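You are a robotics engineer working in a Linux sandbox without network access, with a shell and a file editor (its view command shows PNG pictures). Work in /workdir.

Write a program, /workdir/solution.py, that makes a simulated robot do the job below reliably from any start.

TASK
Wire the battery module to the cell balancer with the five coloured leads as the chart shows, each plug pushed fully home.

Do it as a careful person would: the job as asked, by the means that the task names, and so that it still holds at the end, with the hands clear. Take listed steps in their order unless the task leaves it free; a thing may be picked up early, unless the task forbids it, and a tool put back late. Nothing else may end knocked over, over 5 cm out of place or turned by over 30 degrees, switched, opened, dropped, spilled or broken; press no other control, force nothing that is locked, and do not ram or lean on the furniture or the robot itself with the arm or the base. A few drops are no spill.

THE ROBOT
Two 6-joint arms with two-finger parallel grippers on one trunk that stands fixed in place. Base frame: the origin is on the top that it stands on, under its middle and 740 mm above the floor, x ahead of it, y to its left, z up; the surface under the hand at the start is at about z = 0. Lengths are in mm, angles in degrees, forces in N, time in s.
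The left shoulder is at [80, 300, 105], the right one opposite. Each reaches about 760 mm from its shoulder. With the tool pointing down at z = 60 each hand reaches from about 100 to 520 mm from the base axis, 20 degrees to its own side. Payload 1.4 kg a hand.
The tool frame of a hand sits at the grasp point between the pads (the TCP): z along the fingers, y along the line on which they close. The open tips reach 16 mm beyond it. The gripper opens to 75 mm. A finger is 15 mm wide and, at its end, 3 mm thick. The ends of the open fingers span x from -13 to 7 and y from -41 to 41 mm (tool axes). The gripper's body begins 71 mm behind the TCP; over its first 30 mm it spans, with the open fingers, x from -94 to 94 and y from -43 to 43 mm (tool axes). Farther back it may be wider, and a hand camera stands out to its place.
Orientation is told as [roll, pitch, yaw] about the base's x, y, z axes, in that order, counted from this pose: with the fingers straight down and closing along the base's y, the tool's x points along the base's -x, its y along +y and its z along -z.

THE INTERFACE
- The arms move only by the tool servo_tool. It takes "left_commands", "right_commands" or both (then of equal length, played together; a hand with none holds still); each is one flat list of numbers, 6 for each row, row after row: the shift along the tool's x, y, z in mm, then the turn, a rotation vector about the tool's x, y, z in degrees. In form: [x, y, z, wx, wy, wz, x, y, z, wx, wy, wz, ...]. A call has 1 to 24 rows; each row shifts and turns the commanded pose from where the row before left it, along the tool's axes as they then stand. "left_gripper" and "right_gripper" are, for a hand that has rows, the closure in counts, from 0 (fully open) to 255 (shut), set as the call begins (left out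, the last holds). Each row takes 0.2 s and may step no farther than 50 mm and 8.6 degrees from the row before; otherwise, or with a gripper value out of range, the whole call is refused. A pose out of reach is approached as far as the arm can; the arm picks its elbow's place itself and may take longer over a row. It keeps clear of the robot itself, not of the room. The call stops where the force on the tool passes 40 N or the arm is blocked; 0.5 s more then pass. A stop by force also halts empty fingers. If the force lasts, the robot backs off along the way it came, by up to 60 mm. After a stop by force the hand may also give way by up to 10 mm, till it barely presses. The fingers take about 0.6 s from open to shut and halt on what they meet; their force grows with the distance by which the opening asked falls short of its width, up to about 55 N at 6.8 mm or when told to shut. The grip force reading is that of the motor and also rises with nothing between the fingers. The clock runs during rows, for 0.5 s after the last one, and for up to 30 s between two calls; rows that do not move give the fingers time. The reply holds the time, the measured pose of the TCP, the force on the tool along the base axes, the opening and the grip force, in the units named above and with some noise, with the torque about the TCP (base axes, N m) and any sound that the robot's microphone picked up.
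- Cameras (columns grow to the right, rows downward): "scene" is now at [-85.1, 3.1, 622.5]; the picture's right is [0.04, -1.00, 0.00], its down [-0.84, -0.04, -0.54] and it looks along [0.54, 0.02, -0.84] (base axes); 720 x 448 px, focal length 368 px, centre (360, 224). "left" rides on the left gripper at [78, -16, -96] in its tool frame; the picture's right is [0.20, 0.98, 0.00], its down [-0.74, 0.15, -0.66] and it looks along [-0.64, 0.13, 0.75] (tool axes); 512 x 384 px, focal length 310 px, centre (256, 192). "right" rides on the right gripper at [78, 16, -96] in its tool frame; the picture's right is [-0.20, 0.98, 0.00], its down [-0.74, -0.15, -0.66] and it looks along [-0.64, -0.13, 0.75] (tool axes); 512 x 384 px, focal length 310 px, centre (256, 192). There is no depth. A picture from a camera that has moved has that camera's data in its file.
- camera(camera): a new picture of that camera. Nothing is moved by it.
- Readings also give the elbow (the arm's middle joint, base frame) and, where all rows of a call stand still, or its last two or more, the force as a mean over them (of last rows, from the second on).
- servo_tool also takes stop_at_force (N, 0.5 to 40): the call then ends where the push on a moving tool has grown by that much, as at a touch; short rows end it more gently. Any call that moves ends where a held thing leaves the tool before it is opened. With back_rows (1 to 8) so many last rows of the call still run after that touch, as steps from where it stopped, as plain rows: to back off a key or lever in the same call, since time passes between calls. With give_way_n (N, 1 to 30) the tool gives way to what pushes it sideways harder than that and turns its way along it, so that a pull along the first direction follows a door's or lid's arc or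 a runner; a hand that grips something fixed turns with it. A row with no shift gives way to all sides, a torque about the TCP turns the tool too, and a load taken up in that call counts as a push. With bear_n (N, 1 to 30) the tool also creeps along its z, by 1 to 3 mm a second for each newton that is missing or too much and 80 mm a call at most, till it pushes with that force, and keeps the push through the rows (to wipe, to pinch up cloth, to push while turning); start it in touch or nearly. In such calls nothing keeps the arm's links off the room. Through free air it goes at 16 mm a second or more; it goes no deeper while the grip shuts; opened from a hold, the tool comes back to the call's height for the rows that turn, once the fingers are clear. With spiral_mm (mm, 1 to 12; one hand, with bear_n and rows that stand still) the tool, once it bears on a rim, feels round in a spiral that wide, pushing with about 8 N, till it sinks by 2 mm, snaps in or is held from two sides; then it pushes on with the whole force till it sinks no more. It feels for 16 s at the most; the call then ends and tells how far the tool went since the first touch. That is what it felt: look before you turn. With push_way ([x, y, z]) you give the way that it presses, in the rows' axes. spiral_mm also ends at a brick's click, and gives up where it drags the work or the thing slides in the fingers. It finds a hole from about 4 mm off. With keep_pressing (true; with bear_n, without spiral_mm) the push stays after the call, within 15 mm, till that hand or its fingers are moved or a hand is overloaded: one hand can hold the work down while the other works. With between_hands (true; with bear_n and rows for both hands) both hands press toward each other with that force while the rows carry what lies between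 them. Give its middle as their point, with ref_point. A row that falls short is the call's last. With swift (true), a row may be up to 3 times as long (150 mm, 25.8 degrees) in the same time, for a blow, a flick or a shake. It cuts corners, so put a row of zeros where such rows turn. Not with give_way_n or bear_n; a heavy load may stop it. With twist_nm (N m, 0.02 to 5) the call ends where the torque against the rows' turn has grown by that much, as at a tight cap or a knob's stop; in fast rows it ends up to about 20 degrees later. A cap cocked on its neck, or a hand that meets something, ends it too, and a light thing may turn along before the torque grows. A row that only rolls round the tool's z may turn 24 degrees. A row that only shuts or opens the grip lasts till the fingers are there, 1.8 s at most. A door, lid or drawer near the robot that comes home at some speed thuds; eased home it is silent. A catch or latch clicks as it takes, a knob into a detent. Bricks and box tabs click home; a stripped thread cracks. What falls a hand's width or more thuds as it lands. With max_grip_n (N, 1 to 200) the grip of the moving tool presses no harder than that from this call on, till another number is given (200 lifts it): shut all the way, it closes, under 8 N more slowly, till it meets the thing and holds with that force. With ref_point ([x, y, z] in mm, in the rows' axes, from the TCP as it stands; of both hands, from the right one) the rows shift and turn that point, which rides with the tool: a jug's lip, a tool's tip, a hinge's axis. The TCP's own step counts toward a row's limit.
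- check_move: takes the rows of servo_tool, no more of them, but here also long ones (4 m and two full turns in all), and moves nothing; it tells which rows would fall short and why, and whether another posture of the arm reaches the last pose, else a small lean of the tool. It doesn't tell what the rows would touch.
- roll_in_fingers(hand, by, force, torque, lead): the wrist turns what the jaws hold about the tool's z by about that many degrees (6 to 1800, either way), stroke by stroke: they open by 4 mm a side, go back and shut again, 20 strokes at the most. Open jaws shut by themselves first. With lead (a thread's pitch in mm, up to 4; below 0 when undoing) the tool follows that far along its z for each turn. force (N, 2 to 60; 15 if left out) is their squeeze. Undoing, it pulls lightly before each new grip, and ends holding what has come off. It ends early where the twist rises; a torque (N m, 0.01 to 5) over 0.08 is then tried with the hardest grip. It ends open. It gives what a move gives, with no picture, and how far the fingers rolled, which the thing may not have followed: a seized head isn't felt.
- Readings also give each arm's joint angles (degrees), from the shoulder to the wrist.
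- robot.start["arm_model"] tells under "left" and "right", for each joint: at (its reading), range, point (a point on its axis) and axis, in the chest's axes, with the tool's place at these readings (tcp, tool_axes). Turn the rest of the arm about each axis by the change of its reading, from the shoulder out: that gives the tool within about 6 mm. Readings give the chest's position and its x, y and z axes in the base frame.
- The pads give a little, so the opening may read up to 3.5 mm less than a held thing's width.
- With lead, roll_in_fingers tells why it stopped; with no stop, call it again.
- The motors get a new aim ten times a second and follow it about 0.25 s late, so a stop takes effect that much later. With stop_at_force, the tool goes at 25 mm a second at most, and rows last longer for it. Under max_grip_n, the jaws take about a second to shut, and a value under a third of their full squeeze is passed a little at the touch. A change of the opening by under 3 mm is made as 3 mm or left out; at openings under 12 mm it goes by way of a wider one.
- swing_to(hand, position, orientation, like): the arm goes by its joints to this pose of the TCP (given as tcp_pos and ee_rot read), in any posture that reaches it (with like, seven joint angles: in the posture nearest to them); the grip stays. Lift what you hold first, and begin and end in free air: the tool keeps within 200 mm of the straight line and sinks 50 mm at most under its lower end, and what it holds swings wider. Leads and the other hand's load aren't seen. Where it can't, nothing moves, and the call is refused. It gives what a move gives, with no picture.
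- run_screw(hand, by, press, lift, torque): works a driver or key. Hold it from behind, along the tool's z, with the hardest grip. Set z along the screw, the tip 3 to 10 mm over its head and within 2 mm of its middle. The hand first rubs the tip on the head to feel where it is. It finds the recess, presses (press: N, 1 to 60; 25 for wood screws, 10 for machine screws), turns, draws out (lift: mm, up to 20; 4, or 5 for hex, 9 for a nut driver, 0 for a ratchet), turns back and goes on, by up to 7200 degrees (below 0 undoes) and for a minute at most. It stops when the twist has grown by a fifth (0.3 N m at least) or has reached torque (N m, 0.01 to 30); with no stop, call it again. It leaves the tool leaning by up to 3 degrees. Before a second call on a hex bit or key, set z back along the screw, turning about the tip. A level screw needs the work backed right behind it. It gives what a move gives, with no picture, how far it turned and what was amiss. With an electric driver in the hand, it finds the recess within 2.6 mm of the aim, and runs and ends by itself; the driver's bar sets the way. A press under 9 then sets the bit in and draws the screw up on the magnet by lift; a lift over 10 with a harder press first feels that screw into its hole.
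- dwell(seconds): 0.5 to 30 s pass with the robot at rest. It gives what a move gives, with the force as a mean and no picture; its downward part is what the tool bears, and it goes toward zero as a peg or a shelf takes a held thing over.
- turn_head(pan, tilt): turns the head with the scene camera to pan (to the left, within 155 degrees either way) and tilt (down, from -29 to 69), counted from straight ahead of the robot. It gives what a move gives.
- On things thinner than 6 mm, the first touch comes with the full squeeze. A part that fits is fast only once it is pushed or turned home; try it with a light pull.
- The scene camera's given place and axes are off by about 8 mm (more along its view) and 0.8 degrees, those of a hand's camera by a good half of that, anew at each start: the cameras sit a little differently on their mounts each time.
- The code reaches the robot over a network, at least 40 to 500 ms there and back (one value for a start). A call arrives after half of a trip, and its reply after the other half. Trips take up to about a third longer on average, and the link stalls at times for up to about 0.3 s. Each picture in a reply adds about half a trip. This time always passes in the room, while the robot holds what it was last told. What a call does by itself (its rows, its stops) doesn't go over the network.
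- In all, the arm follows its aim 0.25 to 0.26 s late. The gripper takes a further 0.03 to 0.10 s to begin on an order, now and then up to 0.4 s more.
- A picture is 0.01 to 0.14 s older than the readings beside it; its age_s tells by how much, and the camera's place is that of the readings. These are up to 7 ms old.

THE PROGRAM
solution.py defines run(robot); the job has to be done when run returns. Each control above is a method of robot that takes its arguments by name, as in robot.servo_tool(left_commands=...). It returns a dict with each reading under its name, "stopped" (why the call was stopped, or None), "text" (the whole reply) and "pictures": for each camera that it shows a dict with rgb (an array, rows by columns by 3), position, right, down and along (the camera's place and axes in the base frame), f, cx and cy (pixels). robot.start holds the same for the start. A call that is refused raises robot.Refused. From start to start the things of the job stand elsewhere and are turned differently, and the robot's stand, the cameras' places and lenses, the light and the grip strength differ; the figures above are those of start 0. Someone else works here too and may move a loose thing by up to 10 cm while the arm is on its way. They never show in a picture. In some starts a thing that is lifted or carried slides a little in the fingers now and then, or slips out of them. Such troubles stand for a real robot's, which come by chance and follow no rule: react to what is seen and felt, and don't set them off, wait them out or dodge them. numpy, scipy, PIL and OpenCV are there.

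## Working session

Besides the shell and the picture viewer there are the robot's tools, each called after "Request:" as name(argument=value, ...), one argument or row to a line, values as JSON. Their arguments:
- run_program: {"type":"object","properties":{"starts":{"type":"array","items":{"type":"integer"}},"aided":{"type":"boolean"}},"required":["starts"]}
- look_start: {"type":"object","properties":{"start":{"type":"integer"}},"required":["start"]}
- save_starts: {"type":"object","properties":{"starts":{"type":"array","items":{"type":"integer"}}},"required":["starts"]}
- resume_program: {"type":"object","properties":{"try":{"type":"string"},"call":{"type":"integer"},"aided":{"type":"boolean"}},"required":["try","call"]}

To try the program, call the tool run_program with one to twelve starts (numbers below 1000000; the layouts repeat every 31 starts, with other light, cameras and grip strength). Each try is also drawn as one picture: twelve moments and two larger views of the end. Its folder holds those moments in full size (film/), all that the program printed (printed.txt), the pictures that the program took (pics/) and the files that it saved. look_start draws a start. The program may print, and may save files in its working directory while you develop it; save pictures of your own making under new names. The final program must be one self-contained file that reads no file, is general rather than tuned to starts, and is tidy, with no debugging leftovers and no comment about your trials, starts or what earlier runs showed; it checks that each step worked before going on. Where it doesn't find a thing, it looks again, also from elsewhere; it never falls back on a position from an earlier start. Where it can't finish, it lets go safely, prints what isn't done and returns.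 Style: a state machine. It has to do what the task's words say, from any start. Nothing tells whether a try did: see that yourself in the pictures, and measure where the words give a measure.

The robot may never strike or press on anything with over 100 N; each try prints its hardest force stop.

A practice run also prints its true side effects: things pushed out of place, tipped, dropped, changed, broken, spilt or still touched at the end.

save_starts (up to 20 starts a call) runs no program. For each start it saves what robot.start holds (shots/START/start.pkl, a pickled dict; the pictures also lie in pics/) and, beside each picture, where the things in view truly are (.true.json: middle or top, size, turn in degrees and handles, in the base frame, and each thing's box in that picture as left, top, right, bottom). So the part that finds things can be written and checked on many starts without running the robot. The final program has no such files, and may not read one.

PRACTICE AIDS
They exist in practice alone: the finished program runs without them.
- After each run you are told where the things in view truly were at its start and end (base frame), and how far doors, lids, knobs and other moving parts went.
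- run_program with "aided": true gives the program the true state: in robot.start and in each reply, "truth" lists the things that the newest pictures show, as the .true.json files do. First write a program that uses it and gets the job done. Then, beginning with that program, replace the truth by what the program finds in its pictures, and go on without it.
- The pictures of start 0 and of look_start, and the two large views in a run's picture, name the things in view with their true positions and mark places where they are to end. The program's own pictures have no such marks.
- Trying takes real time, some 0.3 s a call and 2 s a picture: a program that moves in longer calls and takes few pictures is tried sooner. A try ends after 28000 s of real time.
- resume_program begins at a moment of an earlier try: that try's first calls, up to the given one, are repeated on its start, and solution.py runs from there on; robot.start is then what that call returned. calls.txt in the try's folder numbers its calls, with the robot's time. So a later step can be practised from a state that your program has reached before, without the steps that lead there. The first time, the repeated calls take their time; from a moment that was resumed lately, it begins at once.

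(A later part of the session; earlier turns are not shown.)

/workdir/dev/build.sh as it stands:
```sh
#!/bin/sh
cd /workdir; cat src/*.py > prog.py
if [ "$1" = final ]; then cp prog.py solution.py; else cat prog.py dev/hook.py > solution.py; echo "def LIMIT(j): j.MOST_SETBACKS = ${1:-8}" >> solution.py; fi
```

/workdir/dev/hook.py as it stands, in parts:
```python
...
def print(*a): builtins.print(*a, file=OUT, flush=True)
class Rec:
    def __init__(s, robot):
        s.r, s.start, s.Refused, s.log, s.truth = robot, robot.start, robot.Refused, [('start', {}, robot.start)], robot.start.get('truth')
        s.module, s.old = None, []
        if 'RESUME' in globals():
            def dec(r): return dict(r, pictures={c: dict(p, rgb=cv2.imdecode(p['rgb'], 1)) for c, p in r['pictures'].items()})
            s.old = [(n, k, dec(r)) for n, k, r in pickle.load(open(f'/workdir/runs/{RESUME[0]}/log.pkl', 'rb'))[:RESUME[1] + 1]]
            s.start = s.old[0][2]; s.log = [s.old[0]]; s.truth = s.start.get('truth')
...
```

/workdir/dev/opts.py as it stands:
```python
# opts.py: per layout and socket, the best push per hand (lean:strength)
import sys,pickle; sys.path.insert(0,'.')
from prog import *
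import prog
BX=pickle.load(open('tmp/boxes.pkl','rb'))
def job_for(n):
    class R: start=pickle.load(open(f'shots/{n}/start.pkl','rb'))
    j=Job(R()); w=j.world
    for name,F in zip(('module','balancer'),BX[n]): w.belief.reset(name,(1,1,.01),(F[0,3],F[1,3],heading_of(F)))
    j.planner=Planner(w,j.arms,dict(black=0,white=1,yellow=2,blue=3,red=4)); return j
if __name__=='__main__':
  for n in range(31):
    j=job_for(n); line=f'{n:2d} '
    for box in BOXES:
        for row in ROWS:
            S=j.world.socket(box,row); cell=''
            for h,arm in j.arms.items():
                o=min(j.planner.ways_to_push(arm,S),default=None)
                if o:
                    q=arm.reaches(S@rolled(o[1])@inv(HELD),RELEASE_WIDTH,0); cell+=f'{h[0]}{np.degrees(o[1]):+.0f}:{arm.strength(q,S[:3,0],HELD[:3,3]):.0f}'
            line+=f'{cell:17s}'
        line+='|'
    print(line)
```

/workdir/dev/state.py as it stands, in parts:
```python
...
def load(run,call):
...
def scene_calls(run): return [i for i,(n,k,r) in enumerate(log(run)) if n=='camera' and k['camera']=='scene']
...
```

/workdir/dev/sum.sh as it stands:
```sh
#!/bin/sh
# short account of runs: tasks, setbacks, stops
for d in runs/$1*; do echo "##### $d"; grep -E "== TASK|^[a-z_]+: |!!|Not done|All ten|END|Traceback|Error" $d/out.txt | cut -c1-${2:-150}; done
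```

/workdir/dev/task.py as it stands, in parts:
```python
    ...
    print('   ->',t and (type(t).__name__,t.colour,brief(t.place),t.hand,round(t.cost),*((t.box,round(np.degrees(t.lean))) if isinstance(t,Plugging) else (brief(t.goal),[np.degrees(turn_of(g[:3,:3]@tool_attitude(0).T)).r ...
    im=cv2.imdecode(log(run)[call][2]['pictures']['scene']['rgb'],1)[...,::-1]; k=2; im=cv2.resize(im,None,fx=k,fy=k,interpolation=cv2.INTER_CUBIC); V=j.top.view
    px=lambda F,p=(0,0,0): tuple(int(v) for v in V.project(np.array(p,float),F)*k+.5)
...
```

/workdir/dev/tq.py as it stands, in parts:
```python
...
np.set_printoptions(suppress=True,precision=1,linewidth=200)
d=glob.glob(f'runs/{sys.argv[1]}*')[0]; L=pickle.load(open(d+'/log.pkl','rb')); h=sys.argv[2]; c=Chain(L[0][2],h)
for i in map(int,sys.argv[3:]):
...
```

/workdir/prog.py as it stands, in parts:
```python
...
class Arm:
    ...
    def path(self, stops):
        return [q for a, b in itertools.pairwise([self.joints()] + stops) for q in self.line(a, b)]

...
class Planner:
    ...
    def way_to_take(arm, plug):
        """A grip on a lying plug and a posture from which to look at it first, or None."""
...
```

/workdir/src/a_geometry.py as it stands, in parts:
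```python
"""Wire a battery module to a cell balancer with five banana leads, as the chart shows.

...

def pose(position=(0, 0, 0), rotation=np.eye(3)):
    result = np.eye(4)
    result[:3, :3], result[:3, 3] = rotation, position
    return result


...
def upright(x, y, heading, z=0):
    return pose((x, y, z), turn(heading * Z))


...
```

View /workdir/tmp/a.png

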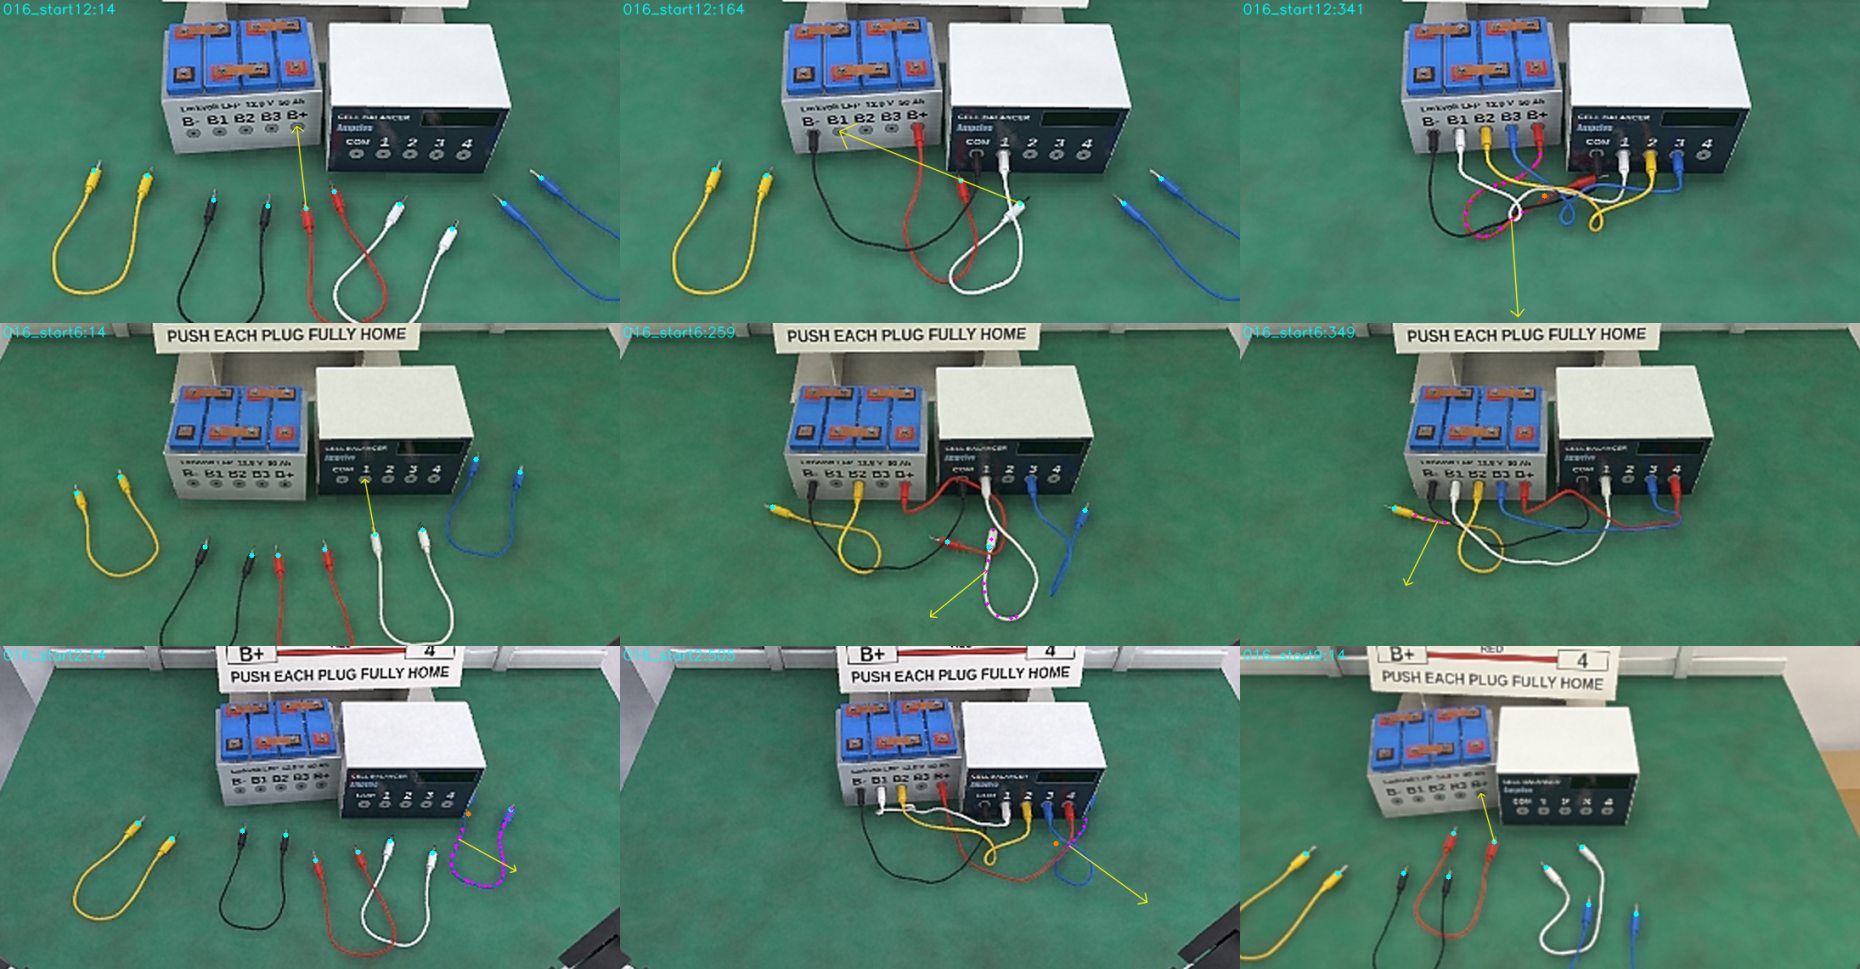

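```bash
cd /workdir && sh dev/build.sh 14 && mkdir -p tmp/src_019 && cp src/*.py tmp/src_019/
```

```text
(no output)
```

Request:
run_program(
  starts=[2,6,9,12],
  aided=true,
)

```text
start 2: the program ran to its end; ended at 1104 s after 633 calls; force stops 0; side effects: none; picture: runs/019_start2/film.png
truly, at the start (base frame, mm): black balance lead middle [273.0, 57.0, 2.0]; black banana plug middle [380.0, 79.0, 6.0], turned -97.0 degrees; black banana plug middle [372.0, 10.0, 6.0], turned -97.0 degrees; white balance lead middle [248.0, -161.0, 2.0]; white banana plug middle [358.0, -160.0, 6.0], turned -108.0 degrees; white banana plug middle [336.0, -227.0, 6.0], turned -108.0 degrees; yellow balance lead middle [291.0, 280.0, 2.0]; yellow banana plug middle [400.0, 260.0, 6.0], turned -119.0 degrees; yellow banana plug middle [366.0, 199.0, 6.0], turned -119.0 degrees; blue balance lead middle [348.0, -304.0, 2.0]; blue banana plug middle [462.0, -313.0, 6.0], turned -122.0 degrees; blue banana plug middle [425.0, -372.0, 6.0], turned -122.0 degrees; red balance lead middle [230.0, -101.0, 4.0]; red banana plug middle [324.0, -42.0, 6.0], turned -77.0 degrees; red banana plug middle [339.0, -110.0, 6.0], turned -75.0 degrees; tapped module middle [524.0, 23.0, 57.0], turned -85.0 degrees
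truly, at the end (base frame, mm): black balance lead middle [333.0, -14.0, 25.0]; black banana plug middle [441.0, 83.0, 40.0], turned -85.0 degrees; black banana plug middle [410.0, -120.0, 40.0], turned -90.0 degrees; white balance lead middle [151.0, -169.0, 5.0]; white banana plug middle [101.0, -84.0, 6.0], turned -11.0 degrees; white banana plug middle [248.0, -68.0, 6.0], turned -44.0 degrees; yellow balance lead middle [350.0, -80.0, 32.0]; yellow banana plug middle [410.0, -188.0, 40.0], turned -91.0 degrees; yellow banana plug middle [447.0, 16.0, 40.0], turned -85.0 degrees; blue balance lead middle [355.0, -115.0, 32.0]; blue banana plug middle [410.0, -222.0, 40.0], turned -90.0 degrees; blue banana plug middle [450.0, -18.0, 40.0], turned -85.0 degrees; red balance lead middle [344.0, -144.0, 20.0]; red banana plug middle [453.0, -52.0, 40.0], turned -85.0 degrees; red banana plug middle [410.0, -256.0, 40.0], turned -89.0 degrees
seated 8 setbacks 14

start 6: the program ran to its end; ended at 648 s after 398 calls; force stops 0; side effects: none; picture: runs/019_start6/film.png
truly, at the start (base frame, mm): black balance lead middle [207.0, 124.0, 2.0]; black banana plug middle [317.0, 133.0, 6.0], turned -104.0 degrees; black banana plug middle [300.0, 65.0, 6.0], turned -104.0 degrees; white balance lead middle [232.0, -160.0, 2.0]; white banana plug middle [333.0, -116.0, 6.0], turned -86.0 degrees; white banana plug middle [338.0, -186.0, 6.0], turned -86.0 degrees; yellow balance lead middle [340.0, 255.0, 2.0]; yellow banana plug middle [418.0, 333.0, 6.0], turned -64.0 degrees; yellow banana plug middle [449.0, 270.0, 6.0], turned -64.0 degrees; blue balance lead middle [368.0, -277.0, 2.0]; blue banana plug middle [477.0, -287.0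, 6.0], turned -114.0 degrees; blue banana plug middle [449.0, -351.0, 6.0], turned -114.0 degrees; red balance lead middle [201.0, -24.0, 2.0]; red banana plug middle [299.0, 24.0, 6.0], turned -82.0 degrees; red banana plug middle [309.0, -45.0, 6.0], turned -82.0 degrees; tapped module middle [481.0, 81.0, 57.0], turned -92.0 degrees
truly, at the end (base frame, mm): black balance lead middle [319.0, 38.0, 28.0]; black banana plug middle [406.0, 151.0, 40.0], turned -91.0 degrees; black banana plug middle [410.0, -70.0, 40.0], turned -90.0 degrees; white balance lead middle [330.0, 10.0, 27.0]; white banana plug middle [410.0, -104.0, 40.0], turned -90.0 degrees; white banana plug middle [405.0, 117.0, 40.0], turned -91.0 degrees; yellow balance lead middle [324.0, -15.0, 40.0]; yellow banana plug middle [410.0, -138.0, 40.0], turned -91.0 degrees; yellow banana plug middle [404.0, 83.0, 40.0], turned -92.0 degrees; blue balance lead middle [345.0, -164.0, 10.0]; blue banana plug middle [423.0, -258.0, 6.0], turned -145.0 degrees; blue banana plug middle [410.0, -172.0, 40.0], turned -89.0 degrees; red balance lead middle [319.0, -95.0, 19.0]; red banana plug middle [402.0, 15.0, 40.0], turned -91.0 degrees; red banana plug middle [410.0, -206.0, 40.0], turned -90.0 degrees
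seated 9 setbacks 14

start 9: the program ran to its end; ended at 846 s after 426 calls; force stops 0; side effects: none; picture: runs/019_start9/film.png
truly, at the start (base frame, mm): black balance lead middle [206.0, 185.0, 4.0]; black banana plug middle [312.0, 212.0, 6.0], turned -94.0 degrees; black banana plug middle [307.0, 143.0, 6.0], turned -95.0 degrees; white balance lead middle [248.0, -53.0, 4.0]; white banana plug middle [321.0, -15.0, 6.0], turned -54.0 degrees; white banana plug middle [363.0, -71.0, 6.0], turned -54.0 degrees; yellow balance lead middle [243.0, 402.0, 2.0]; yellow banana plug middle [350.0, 378.0, 6.0], turned -122.0 degrees; yellow banana plug middle [313.0, 318.0, 6.0], turned -122.0 degrees; blue balance lead middle [146.0, -81.0, 3.0]; blue banana plug middle [255.0, -68.0, 6.0], turned -102.0 degrees; blue banana plug middle [241.0, -136.0, 6.0], turned -102.0 degrees; red balance lead middle [278.0, 135.0, 2.0]; red banana plug middle [387.0, 146.0, 6.0], turned -103.0 degrees; red banana plug middle [372.0, 78.0, 6.0], turned -103.0 degrees; tapped module middle [516.0, 175.0, 57.0], turned -83.0 degrees
truly, at the end (base frame, mm): black balance lead middle [370.0, 115.0, 39.0]; black banana plug middle [430.0, 232.0, 40.0], turned -82.0 degrees; black banana plug middle [404.0, 12.0, 11.0], turned -74.0 degrees; white balance lead middle [324.0, 107.0, 17.0]; white banana plug middle [435.0, 199.0, 40.0], turned -83.0 degrees; white banana plug middle [345.0, -58.0, 6.0], turned -136.0 degrees; yellow balance lead middle [243.0, 402.0, 2.0]; yellow banana plug middle [350.0, 378.0, 6.0], turned -122.0 degrees; yellow banana plug middle [313.0, 318.0, 6.0], turned -122.0 degrees; blue balance lead middle [196.0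, -5.0, 3.0]; blue banana plug middle [326.0, 67.0, 6.0], turned -77.0 degrees; blue banana plug middle [241.0, -137.0, 6.0], turned -138.0 degrees; red balance lead middle [380.0, 27.0, 42.0]; red banana plug middle [410.0, -106.0, 40.0], turned -90.0 degrees; red banana plug middle [447.0, 98.0, 40.0], turned -83.0 degrees
seated 4 setbacks 14

start 12: the program ran to its end; ended at 870 s after 625 calls; force stops 0; side effects: none; picture: runs/019_start12/film.png
truly, at the start (base frame, mm): black balance lead middle [251.0, 89.0, 2.0]; black banana plug middle [358.0, 113.0, 6.0], turned -96.0 degrees; black banana plug middle [351.0, 43.0, 6.0], turned -96.0 degrees; white balance lead middle [247.0, -98.0, 3.0]; white banana plug middle [355.0, -121.0, 6.0], turned -120.0 degrees; white banana plug middle [318.0, -183.0, 6.0], turned -120.0 degrees; yellow balance lead middle [296.0, 249.0, 2.0]; yellow banana plug middle [404.0, 271.0, 6.0], turned -97.0 degrees; yellow banana plug middle [395.0, 202.0, 6.0], turned -97.0 degrees; blue balance lead middle [298.0, -354.0, 2.0]; blue banana plug middle [361.0, -263.0, 6.0], turned -53.0 degrees; blue banana plug middle [403.0, -319.0, 6.0], turned -53.0 degrees; red balance lead middle [260.0, -52.0, 3.0]; red banana plug middle [346.0, -8.0, 6.0], turned -82.0 degrees; red banana plug middle [375.0, -45.0, 6.0], turned -75.0 degrees; tapped module middle [525.0, 81.0, 57.0], turned -84.0 degrees
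truly, at the end (base frame, mm): black balance lead middle [336.0, 38.0, 19.0]; black banana plug middle [441.0, 140.0, 40.0], turned -84.0 degrees; black banana plug middle [410.0, -70.0, 40.0], turned -90.0 degrees; white balance lead middle [393.0, -35.0, 38.0]; white banana plug middle [410.0, -104.0, 40.0], turned -90.0 degrees; white banana plug middle [445.0, 106.0, 40.0], turned -84.0 degrees; yellow balance lead middle [352.0, -27.0, 32.0]; yellow banana plug middle [410.0, -138.0, 40.0], turned -90.0 degrees; yellow banana plug middle [448.0, 72.0, 40.0], turned -84.0 degrees; blue balance lead middle [353.0, -58.0, 36.0]; blue banana plug middle [410.0, -172.0, 40.0], turned -90.0 degrees; blue banana plug middle [452.0, 39.0, 40.0], turned -84.0 degrees; red balance lead middle [383.0, -106.0, 24.0]; red banana plug middle [455.0, 5.0, 40.0], turned -84.0 degrees; red banana plug middle [410.0, -206.0, 40.0], turned -88.0 degrees
seated 10 setbacks 3
```

```bash
cd /workdir; sh dev/sum.sh 019 120 | sed 's/  == TASK //; s/cover /c/; s/balancer/bal/; s/module/mod/'
```

```text
##### runs/019_start12
Plugg red c0.0 (350 -6 6 h7) left mod lean -15 cost 10
Plugg white c0.0 (356 -123 6 h-30) right bal lean -30 cost 10
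Plugg red c0.3 (403 -39 6 h38) right bal lean 42 cost 64
enter: the pin didn't find the hole
Plugg red c0.3 (304 42 6 h90) right bal lean -15 cost 164
enter: the plug has slipped in the fingers
Plugg black c0.0 (354 50 6 h0) left bal lean 0 cost 1
Plugg black c0.0 (367 123 6 h38) left mod lean 30 cost 7
Plugg white c0.0 (322 -184 6 h-45) right mod lean 0 cost -4
Drawi red c1.9 (270 43 6 h158) right DRAW to (239 -39 6 h31) cost 278
Plugg red c0.0 (257 -11 6 h68) right bal lean 30 cost 229
Plugg yellow c0.0 (400 208 6 h0) left mod lean 15 cost -4
Plugg yellow c0.0 (404 280 6 h45) left bal lean 0 cost -7
Plugg blue c0.0 (369 -253 6 h38) right bal lean 42 cost 47
Plugg blue c0.0 (416 -312 6 h-15) right mod lean -30 cost 8
gaps: mod bla[-0.3 -0.1] red[-0.  -0.1] whi[-0.2 -0.1] yel[-0.3 -0.1] blu[-0.5 -0.4]
gaps: bal bla[-0.2 -0.2 -0.1] red[0.4 0.3 0.3] whi[0.1 0.1 0.1] yel[0.1 0.4 0. ] blu[ 0.1 -0.  -0.1]
All ten plugs are home.
END t 869.7 cpu 52 setbacks 3
##### runs/019_start2
Drawi blue c0.0 (338 -256 6 h-20) right DRAW to (278 -333 6 h-30) cost 45
draw_clear: the fingers don't have the lead
Drawi blue c0.0 (384 -282 6 h-25) right DRAW to (309 -355 6 h-30) cost 46
draw_clear: the fingers don't have the lead
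Drawi blue c0.0 (312 -266 6 h13) right DRAW to (266 -378 6 h0) cost 57
Plugg red c0.0 (328 -34 6 h15) left mod lean -15 cost 14
Plugg red c0.0 (361 -123 6 h-23) right bal lean 42 cost 59
Drawi white c0.0 (254 -203 6 h-6) right DRAW to (209 -226 6 h-30) cost 95
Plugg black c0.0 (386 82 6 h-7) left mod lean 15 cost 3
      !! stop stopped in row 6 (left hand): the held thing left the tool; the commanded pose is now the measured one
lift: the arm was stopped
Plugg black c0.0 (386 78 6 h-7) right mod lean 0 cost 308
Plugg black c0.0 (376 12 6 h-7) left bal lean 0 cost 5
Plugg white c1.0 (361 -159 6 h-23) right bal lean -30 cost 12
carry: the plug has slipped in the fingers
Plugg white c1.0 (344 -176 6 h-15) right bal lean -30 cost 12
enter: the plug has slipped in the fingers
Plugg blue c0.0 (420 -336 6 h0) right bal lean 42 cost 50
Drawi white c0.3 (150 -167 6 h177) right DRAW to (194 -96 6 h-30) cost 25
draw_clear: there is no clear way
Drawi white c0.3 (166 -168 6 h173) right DRAW to (181 -87 6 h-30) cost 88
Drawi white c0.0 (242 -248 6 h-17) right DRAW to (211 -344 6 h30) cost 21
      !! ar as the arm can: row 1 (row 1: the arm would meet the robot's body; short by 12.0 mm and 6.0 degrees)
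draw_clear: the arm was stopped
Plugg blue c0.0 (406 -379 6 h-30) right mod lean -30 cost 1
Plugg yellow c0.0 (370 199 6 h-30) left mod lean 0 cost -11
Plugg yellow c0.0 (403 257 6 h53) left bal lean -15 cost 7
Drawi white c0.0 (266 -276 6 h-7) right DRAW to (238 -230 6 h-30) cost -34
Drawi white c0.0 (248 -230 6 h7) right DRAW to (236 -148 6 h-0) cost -11
Drawi white c0.0 (220 -160 6 h36) right DRAW to (219 -80 6 h30) cost -18
Drawi white c0.0 (91 -112 6 h65) right DRAW to (219 -14 6 h30) cost 0
draw_clear: there is no clear way
Not done: white lead to the mod, white lead to the bal
END t 1103.9 cpu 102 setbacks 14
##### runs/019_start6
Plugg red c0.0 (310 28 6 h7) right mod lean 0 cost 2
Plugg white c0.0 (340 -116 6 h0) left bal lean 0 cost 11
Plugg red c0.0 (328 -56 6 h-15) left bal lean -15 cost 24
Drawi white c0.2 (278 -173 6 h-16) right DRAW to (211 -185 6 h-31) cost 246
Plugg black c0.0 (332 128 6 h-15) right mod lean 0 cost 14
Plugg black c0.0 (311 53 6 h-38) left bal lean 0 cost 1
Plugg white c0.0 (271 -235 6 h-52) right mod lean 0 cost -6
Plugg yellow c0.0 (471 269 6 h23) left mod lean 30 cost 4
Plugg yellow c0.0 (403 305 6 h38) left bal lean 0 cost -8
Drawi blue c0.6 (342 -226 6 h7) right DRAW to (279 -327 6 h-32) cost 325
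draw_clear: the fingers don't have the lead
Plugg blue c0.0 (455 -361 6 h-23) right bal lean 42 cost 40
Drawi blue c0.0 (436 -276 6 h129) right DRAW to (291 -313 6 h-31) cost 424
draw_clear: the fingers don't have the lead
survey: no plug can be taken
survey: no plug can be taken
survey: no plug can be taken
survey: no plug can be taken
survey: no plug can be taken
survey: no plug can be taken
survey: no plug can be taken
survey: no plug can be taken
survey: no plug can be taken
survey: no plug can be taken
survey: no plug can be taken
Not done: blue lead to the mod
END t 648.4 cpu 79 setbacks 14
##### runs/019_start9
Plugg red c0.0 (376 74 6 h-15) right mod lean -15 cost 19
Plugg white c0.0 (321 -13 6 h38) right bal lean 0 cost -1
approach: the plug isn't where it was seen
Plugg white c0.0 (321 -11 6 h38) right bal lean 0 cost 599
approach: the plug isn't where it was seen
Drawi white c0.0 (292 -33 6 h29) right DRAW to (267 21 6 h30) cost 20
Plugg red c0.0 (390 142 6 h-15) left bal lean 0 cost -2
Plugg black c0.0 (303 214 6 h60) right mod lean 15 cost 33
Plugg white c0.0 (287 43 6 h68) right mod lean 15 cost 22
approach: the plug isn't where it was seen
Plugg white c0.0 (287 45 6 h68) right mod lean 15 cost 623
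Plugg black c0.9 (393 69 6 h38) right bal lean 0 cost 5
grasp: the fingers don't have the barrel
Drawi black c1.0 (342 42 6 h-3) left DRAW to (239 133 6 h-30) cost 546
draw_clear: the lead is caught
Drawi black c1.0 (368 39 6 h-20) left DRAW to (313 122 6 h-0) cost 390
Plugg black c0.6 (367 107 6 h-23) left bal lean 0 cost -7
enter: the plug has slipped in the fingers
Drawi black c0.1 (294 218 6 h-180) left DRAW to (233 130 6 h30) cost 109
Plugg black c0.3 (224 154 6 h135) right bal lean 0 cost 9
Press black c0.3 (411 27 40 h-0) left bal lean 15 cost 70
regrip: the plug can't be made out in its socket
Press black c0.3 (412 26 40 h-0) right bal lean -15 cost 70
regrip: the plug can't be made out in its socket
Drawi black c0.7 (355 127 6 h-94) left DRAW to (262 140 6 h-0) cost 310
draw_clear: the lead is caught
Plugg white c1.0 (346 -62 6 h-45) right bal lean 0 cost -3
approach: the plug isn't where it was seen
Not done: black lead to the bal, white lead to the balancer, yellow lead to the mod, yellow lead to the balancer
END t 845.6 cpu 66 setbacks 14
```

```bash
cd /workdir && python3 - <<'EOF'
import sys; sys.path.insert(0,'dev')
from state import *
for r in ('019_start2','019_start6','019_start9','019_start12'): print(r,scene_calls(r))
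EOF
grep -n "TASK\|: the\|: a \|: no" runs/019_start2/out.txt | head -3; awk '/^\[/{n=$1} /TASK/{print n,$3,$4}' runs/019_start2/out.txt | tr '\n' ' '
```

```text
019_start2 [6, 14, 16, 19, 36, 38, 41, 58, 60, 63, 84, 116, 148, 150, 153, 174, 188, 218, 259, 290, 362, 395, 397, 400, 410, 412, 415, 456, 458, 461, 482, 518, 549, 588, 602, 615, 629]
019_start6 [6, 14, 43, 74, 107, 109, 112, 136, 168, 198, 235, 271, 308, 318, 352, 364, 367, 370, 373, 376, 379, 382, 385, 388, 391, 394]
019_start9 [6, 8, 16, 49, 56, 63, 77, 111, 147, 156, 193, 195, 211, 227, 244, 286, 312, 367, 374, 383, 412, 414, 417]
019_start12 [6, 14, 62, 94, 229, 297, 345, 377, 411, 441, 477, 508, 546, 578]
55:  == TASK Drawi blue cover 0.0 (338 -256 6 h-20) right DRAW to (278 -333 6 h-30) cost 45
61:draw_clear: the fingers don't have the lead
103:  == TASK Drawi blue cover 0.0 (384 -282 6 h-25) right DRAW to (309 -355 6 h-30) cost 46
[13] Drawi blue [35] Drawi blue [57] Drawi blue [83] Plugg red [115] Plugg red [147] Drawi white [173] Plugg black [187] Plugg black [217] Plugg black [258] Plugg white [289] Plugg white [361] Plugg blue [394] Drawi white [409] Drawi white [455] Drawi white [481] Plugg blue [517] Plugg yellow [548] Plugg yellow [587] Drawi white [601] Drawi white [614] Drawi white [628] Drawi white 
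```

```bash
cd /workdir && cat > dev/film.py <<'EOF'
# film.py RUN [FROM TO]: the head pictures at each survey, cropped to the work, with the task chosen -> tmp/a.png
import sys,pickle,glob,re; import numpy as np, cv2
d=glob.glob(f'runs/{sys.argv[1]}*')[0]; L=pickle.load(open(d+'/log.pkl','rb')); a,b=(map(int,sys.argv[2:4]) if len(sys.argv)>2 else (0,9999)); items=[]
for l in open(d+'/out.txt'):
    m=re.match(r'\[(\d+)\] t=\S+ (\w+)',l)
    if m and m[2]=='survey': items.append([int(m[1])+1,''])
    if '== TASK' in l: w=l.split(); items[-1][1]=' '.join([w[2][:4],w[3],w[10][0]]+([w[11][:3],w[13]] if w[2]!='Drawi' else []))
out=[]
for i,t in items:
    if not a<=i<=b or i>=len(L) or 'scene' not in L[i][2]['pictures']: continue
    p=L[i][2]['pictures']['scene']; im=cv2.imdecode(p['rgb'],1)[...,::-1]; im=(255*(im/255.)**.85).astype(np.uint8)
    R=np.array([p['right'],p['down'],p['along']]); g=np.stack(np.meshgrid(np.linspace(430,-430,430),np.linspace(540,100,220),[0]),-1)[:,:,0][...,[1,0,2]]
    c=(g-p['position'])@R.T; uv=(c[...,:2]/c[...,2:]*p['f']+(p['cx'],p['cy'])).astype(np.float32); im=cv2.remap(im,uv,None,cv2.INTER_CUBIC)
    cv2.putText(im,f'{i} {t}',(3,213),0,.5,(255,255,0),1,cv2.LINE_AA); out.append(im)
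cols=4 if len(out)>6 else min(3,len(out)); out+=[0*out[0]]*(-len(out)%cols); cv2.imwrite('tmp/a.png',np.vstack([np.hstack(out[i:i+cols]) for i in range(0,len(out),cols)]))
EOF
python3 dev/film.py 019_start2 0 610
```

```text
(no output)
```

View /workdir/tmp/a.png

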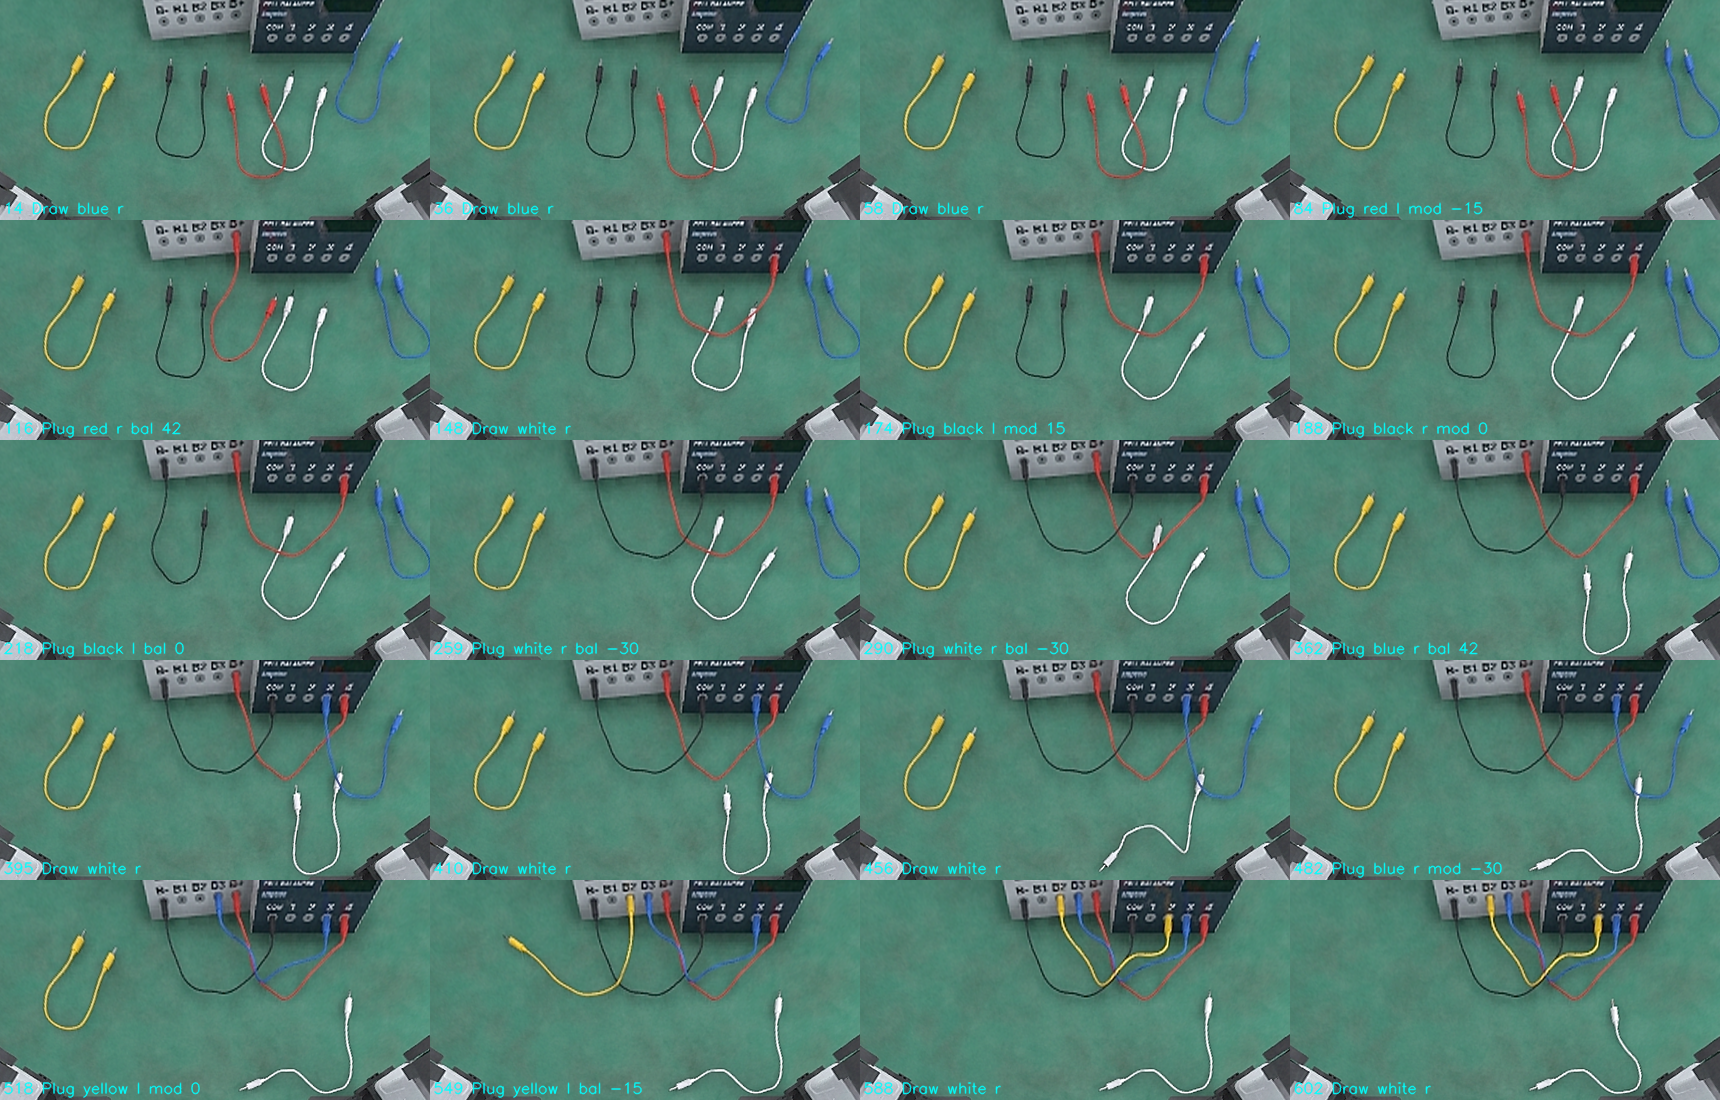

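```bash
cd /workdir && python3 dev/film.py 019_start9
```

```text
(no output)
```

View /workdir/tmp/a.png

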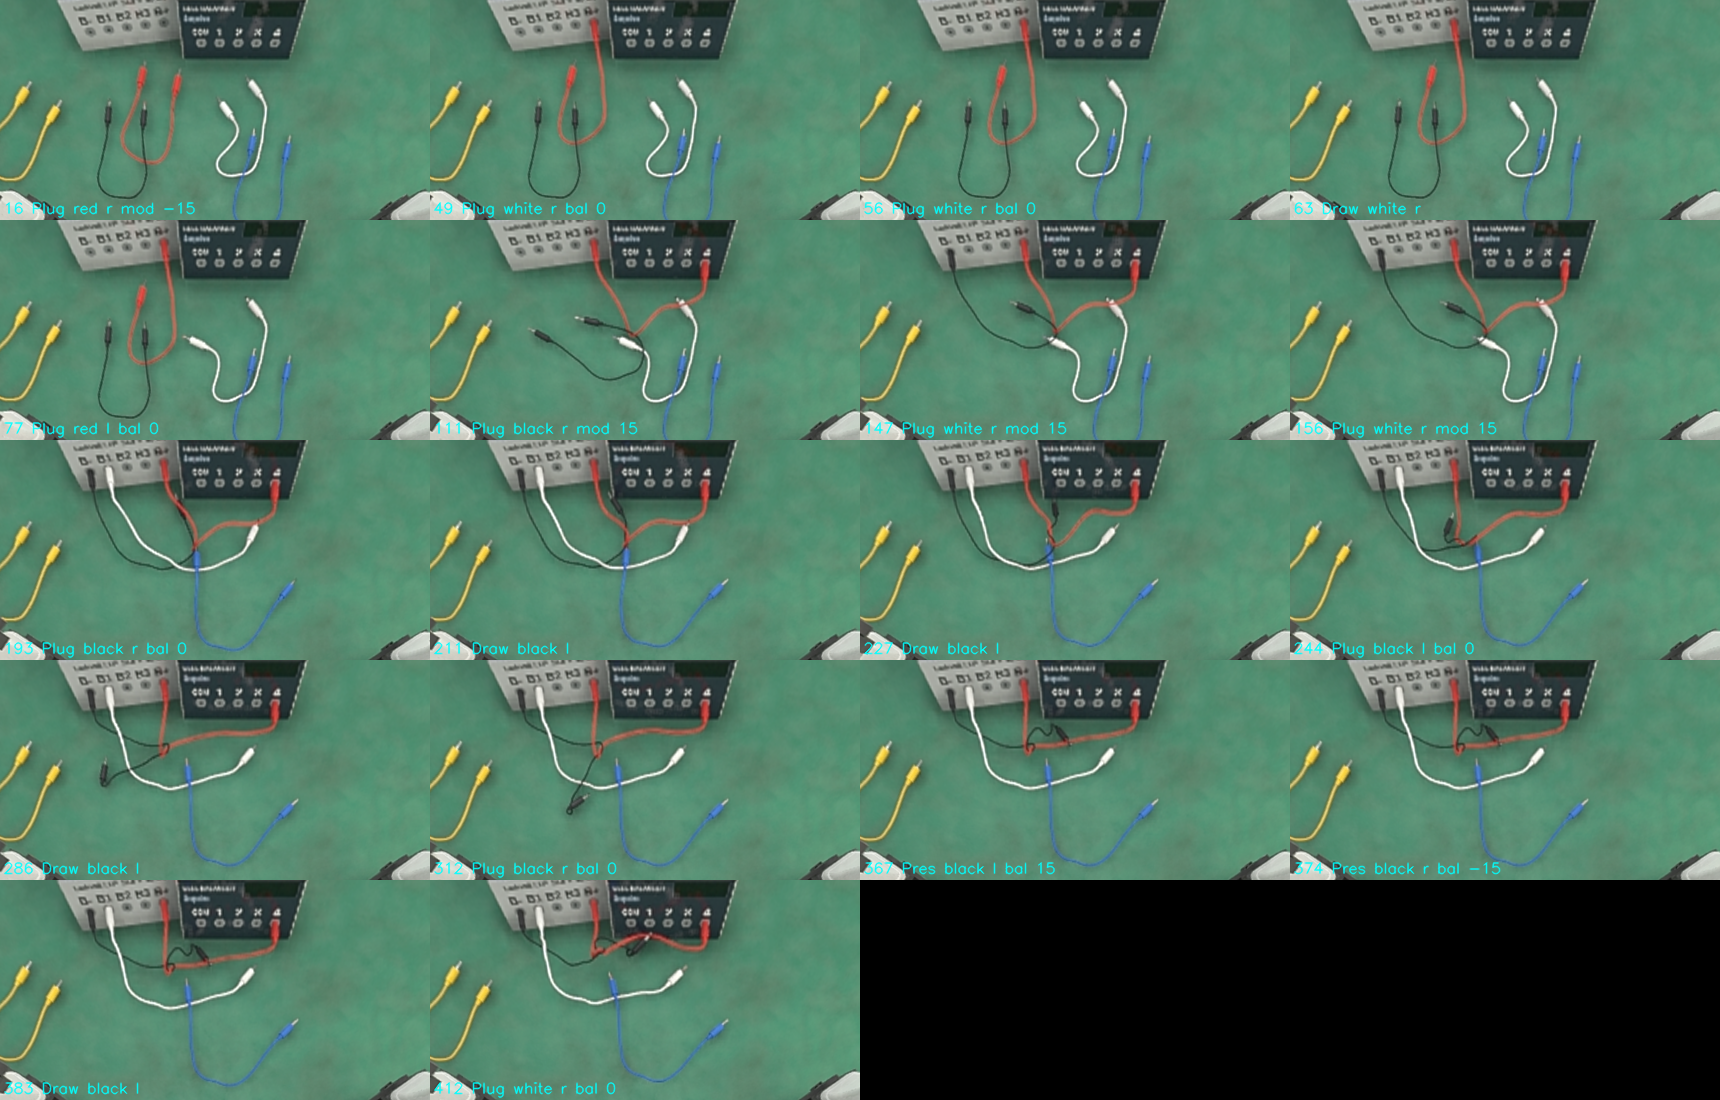

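```bash
cd /workdir && cat > tmp/t2.py <<'EOF'
import sys; sys.path.insert(0,'dev')
from opts import *
j=job_for(2); P=j.planner
ys=range(450,-451,-50)
for h in (-135,-90,-45,-20,0):
    print('heading',h,'   y:',' '.join(f'{y:4d}' for y in ys))
    for x in (400,350,300,270,240,210,180,150):
        print(f'  x={x:3d}         ',' '.join(f"{''.join(k[0] for k,a in j.arms.items() if P.way_to_take(a,upright(x,y,radians(h),6))):>4s}" for y in ys))
EOF
python3 tmp/t2.py
```

```text
heading -135    y:  450  400  350  300  250  200  150  100   50    0  -50 -100 -150 -200 -250 -300 -350 -400 -450
  x=400                                                                                                        
  x=350                                                                                                        
  x=300                                                                                                        
  x=270                                                                    l    l                              
  x=240                                                               l    l    l    l                         
  x=210                                                               l    l    l    l    l                    
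  x=180                                                          l    l    l    l    l    l                    
  x=150                                                          l    l    l    l    l    l                   r
heading -90    y:  450  400  350  300  250  200  150  100   50    0  -50 -100 -150 -200 -250 -300 -350 -400 -450
  x=400                                           l    l    l    l    l                                        
  x=350                                           l    l    l    l    l    l    l    l    l    l    r    r    r
  x=300                                           l    l    l    l    l    l    l    l    l    l    r    r    r
  x=270                                           l    l    l    l    l    l    l    l    l    l   lr    r    r
  x=240                                           l    l    l    l    l    l    l    l    l    l   lr    r    r
  x=210                                           l    l    l    l    l    l    l    l    l    l   lr    r    r
  x=180                                           l    l    l    l    l    l    l    l    l    l    l    r    r
  x=150                                                     l    l    l    l    l    l    l                    
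heading -45    y:  450  400  350  300  250  200  150  100   50    0  -50 -100 -150 -200 -250 -300 -350 -400 -450
  x=400             l    l    l    l    l    l    l    l    l    l   lr   lr   lr   lr   lr    r    r    r    r
  x=350                  l    l    l    l    l    l    l    l   lr   lr   lr   lr   lr   lr   lr    r    r    r
  x=300                       l    l    l    l    l    l    l    l   lr   lr   lr   lr   lr   lr    r    r    r
  x=270                            l                   l    l    l    l   lr   lr   lr   lr   lr               
  x=240                                                     l    l    l    l   lr   lr   lr    r               
  x=210                                                     l    l                   l   lr                    
  x=180                                                     l    l                   l    l                    
  x=150                                                     l    l                                             
heading -20    y:  450  400  350  300  250  200  150  100   50    0  -50 -100 -150 -200 -250 -300 -350 -400 -450
  x=400             l    l    l    l    l    l    l   lr   lr   lr   lr   lr   lr   lr    r    r    r    r    r
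  x=350             l    l    l    l    l    l    l   lr   lr   lr   lr   lr   lr   lr   lr    r    r    r    r
  x=300             l    l    l                   l   lr   lr   lr   lr   lr   lr   lr   lr                   r
  x=270             l    l                             l   lr   lr   lr   lr   lr   lr                         
  x=240                  l                             l   lr    r             lr   lr                         
  x=210                                                l   lr                  lr   lr                         
  x=180                                                l    l                   l    l                         
  x=150                                                l    l                   l                              
heading 0    y:  450  400  350  300  250  200  150  100   50    0  -50 -100 -150 -200 -250 -300 -350 -400 -450
  x=400             l    l    l    l    l    l   lr   lr   lr   lr   lr   lr   lr    r    r    r    r    r    r
  x=350             l    l    l    l    l   lr   lr   lr   lr   lr   lr   lr   lr   lr    r    r    r    r    r
  x=300             l                            lr   lr   lr   lr   lr   lr   lr                             r
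  x=270             l                            lr   lr   lr   lr   lr   lr   lr                             r
  x=240             l                            lr   lr                  lr   lr                             r
  x=210             l                             l   lr                  lr   lr                              
  x=180                                                r                   l                                   
  x=150                                           r                                                            
```

```bash
cd /workdir && cat > tmp/t3.py <<'EOF'
import pickle,numpy as np,cv2
out=[]
for n in range(31):
    p=pickle.load(open(f'shots/{n}/start.pkl','rb'))['pictures']['scene']; im=np.asarray(p['rgb'])[...,::-1]; im=(255*(im/255.)**.85).astype(np.uint8)
    R=np.array([p['right'],p['down'],p['along']]); g=np.stack(np.meshgrid(np.linspace(450,-450,340),np.linspace(560,80,182),[0]),-1)[:,:,0][...,[1,0,2]]
    c=(g-p['position'])@R.T; uv=(c[...,:2]/c[...,2:]*p['f']+(p['cx'],p['cy'])).astype(np.float32); im=cv2.remap(np.ascontiguousarray(im),uv,None,cv2.INTER_CUBIC)
    cv2.putText(im,f'{n}',(3,175),0,.5,(255,255,0),1,cv2.LINE_AA); out.append(im)
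cols=5; out+=[0*out[0]]*(-len(out)%cols); cv2.imwrite('tmp/layouts.png',np.vstack([np.hstack(out[i:i+cols]) for i in range(0,len(out),cols)]))
EOF
python3 tmp/t3.py
```

```text
(no output)
```

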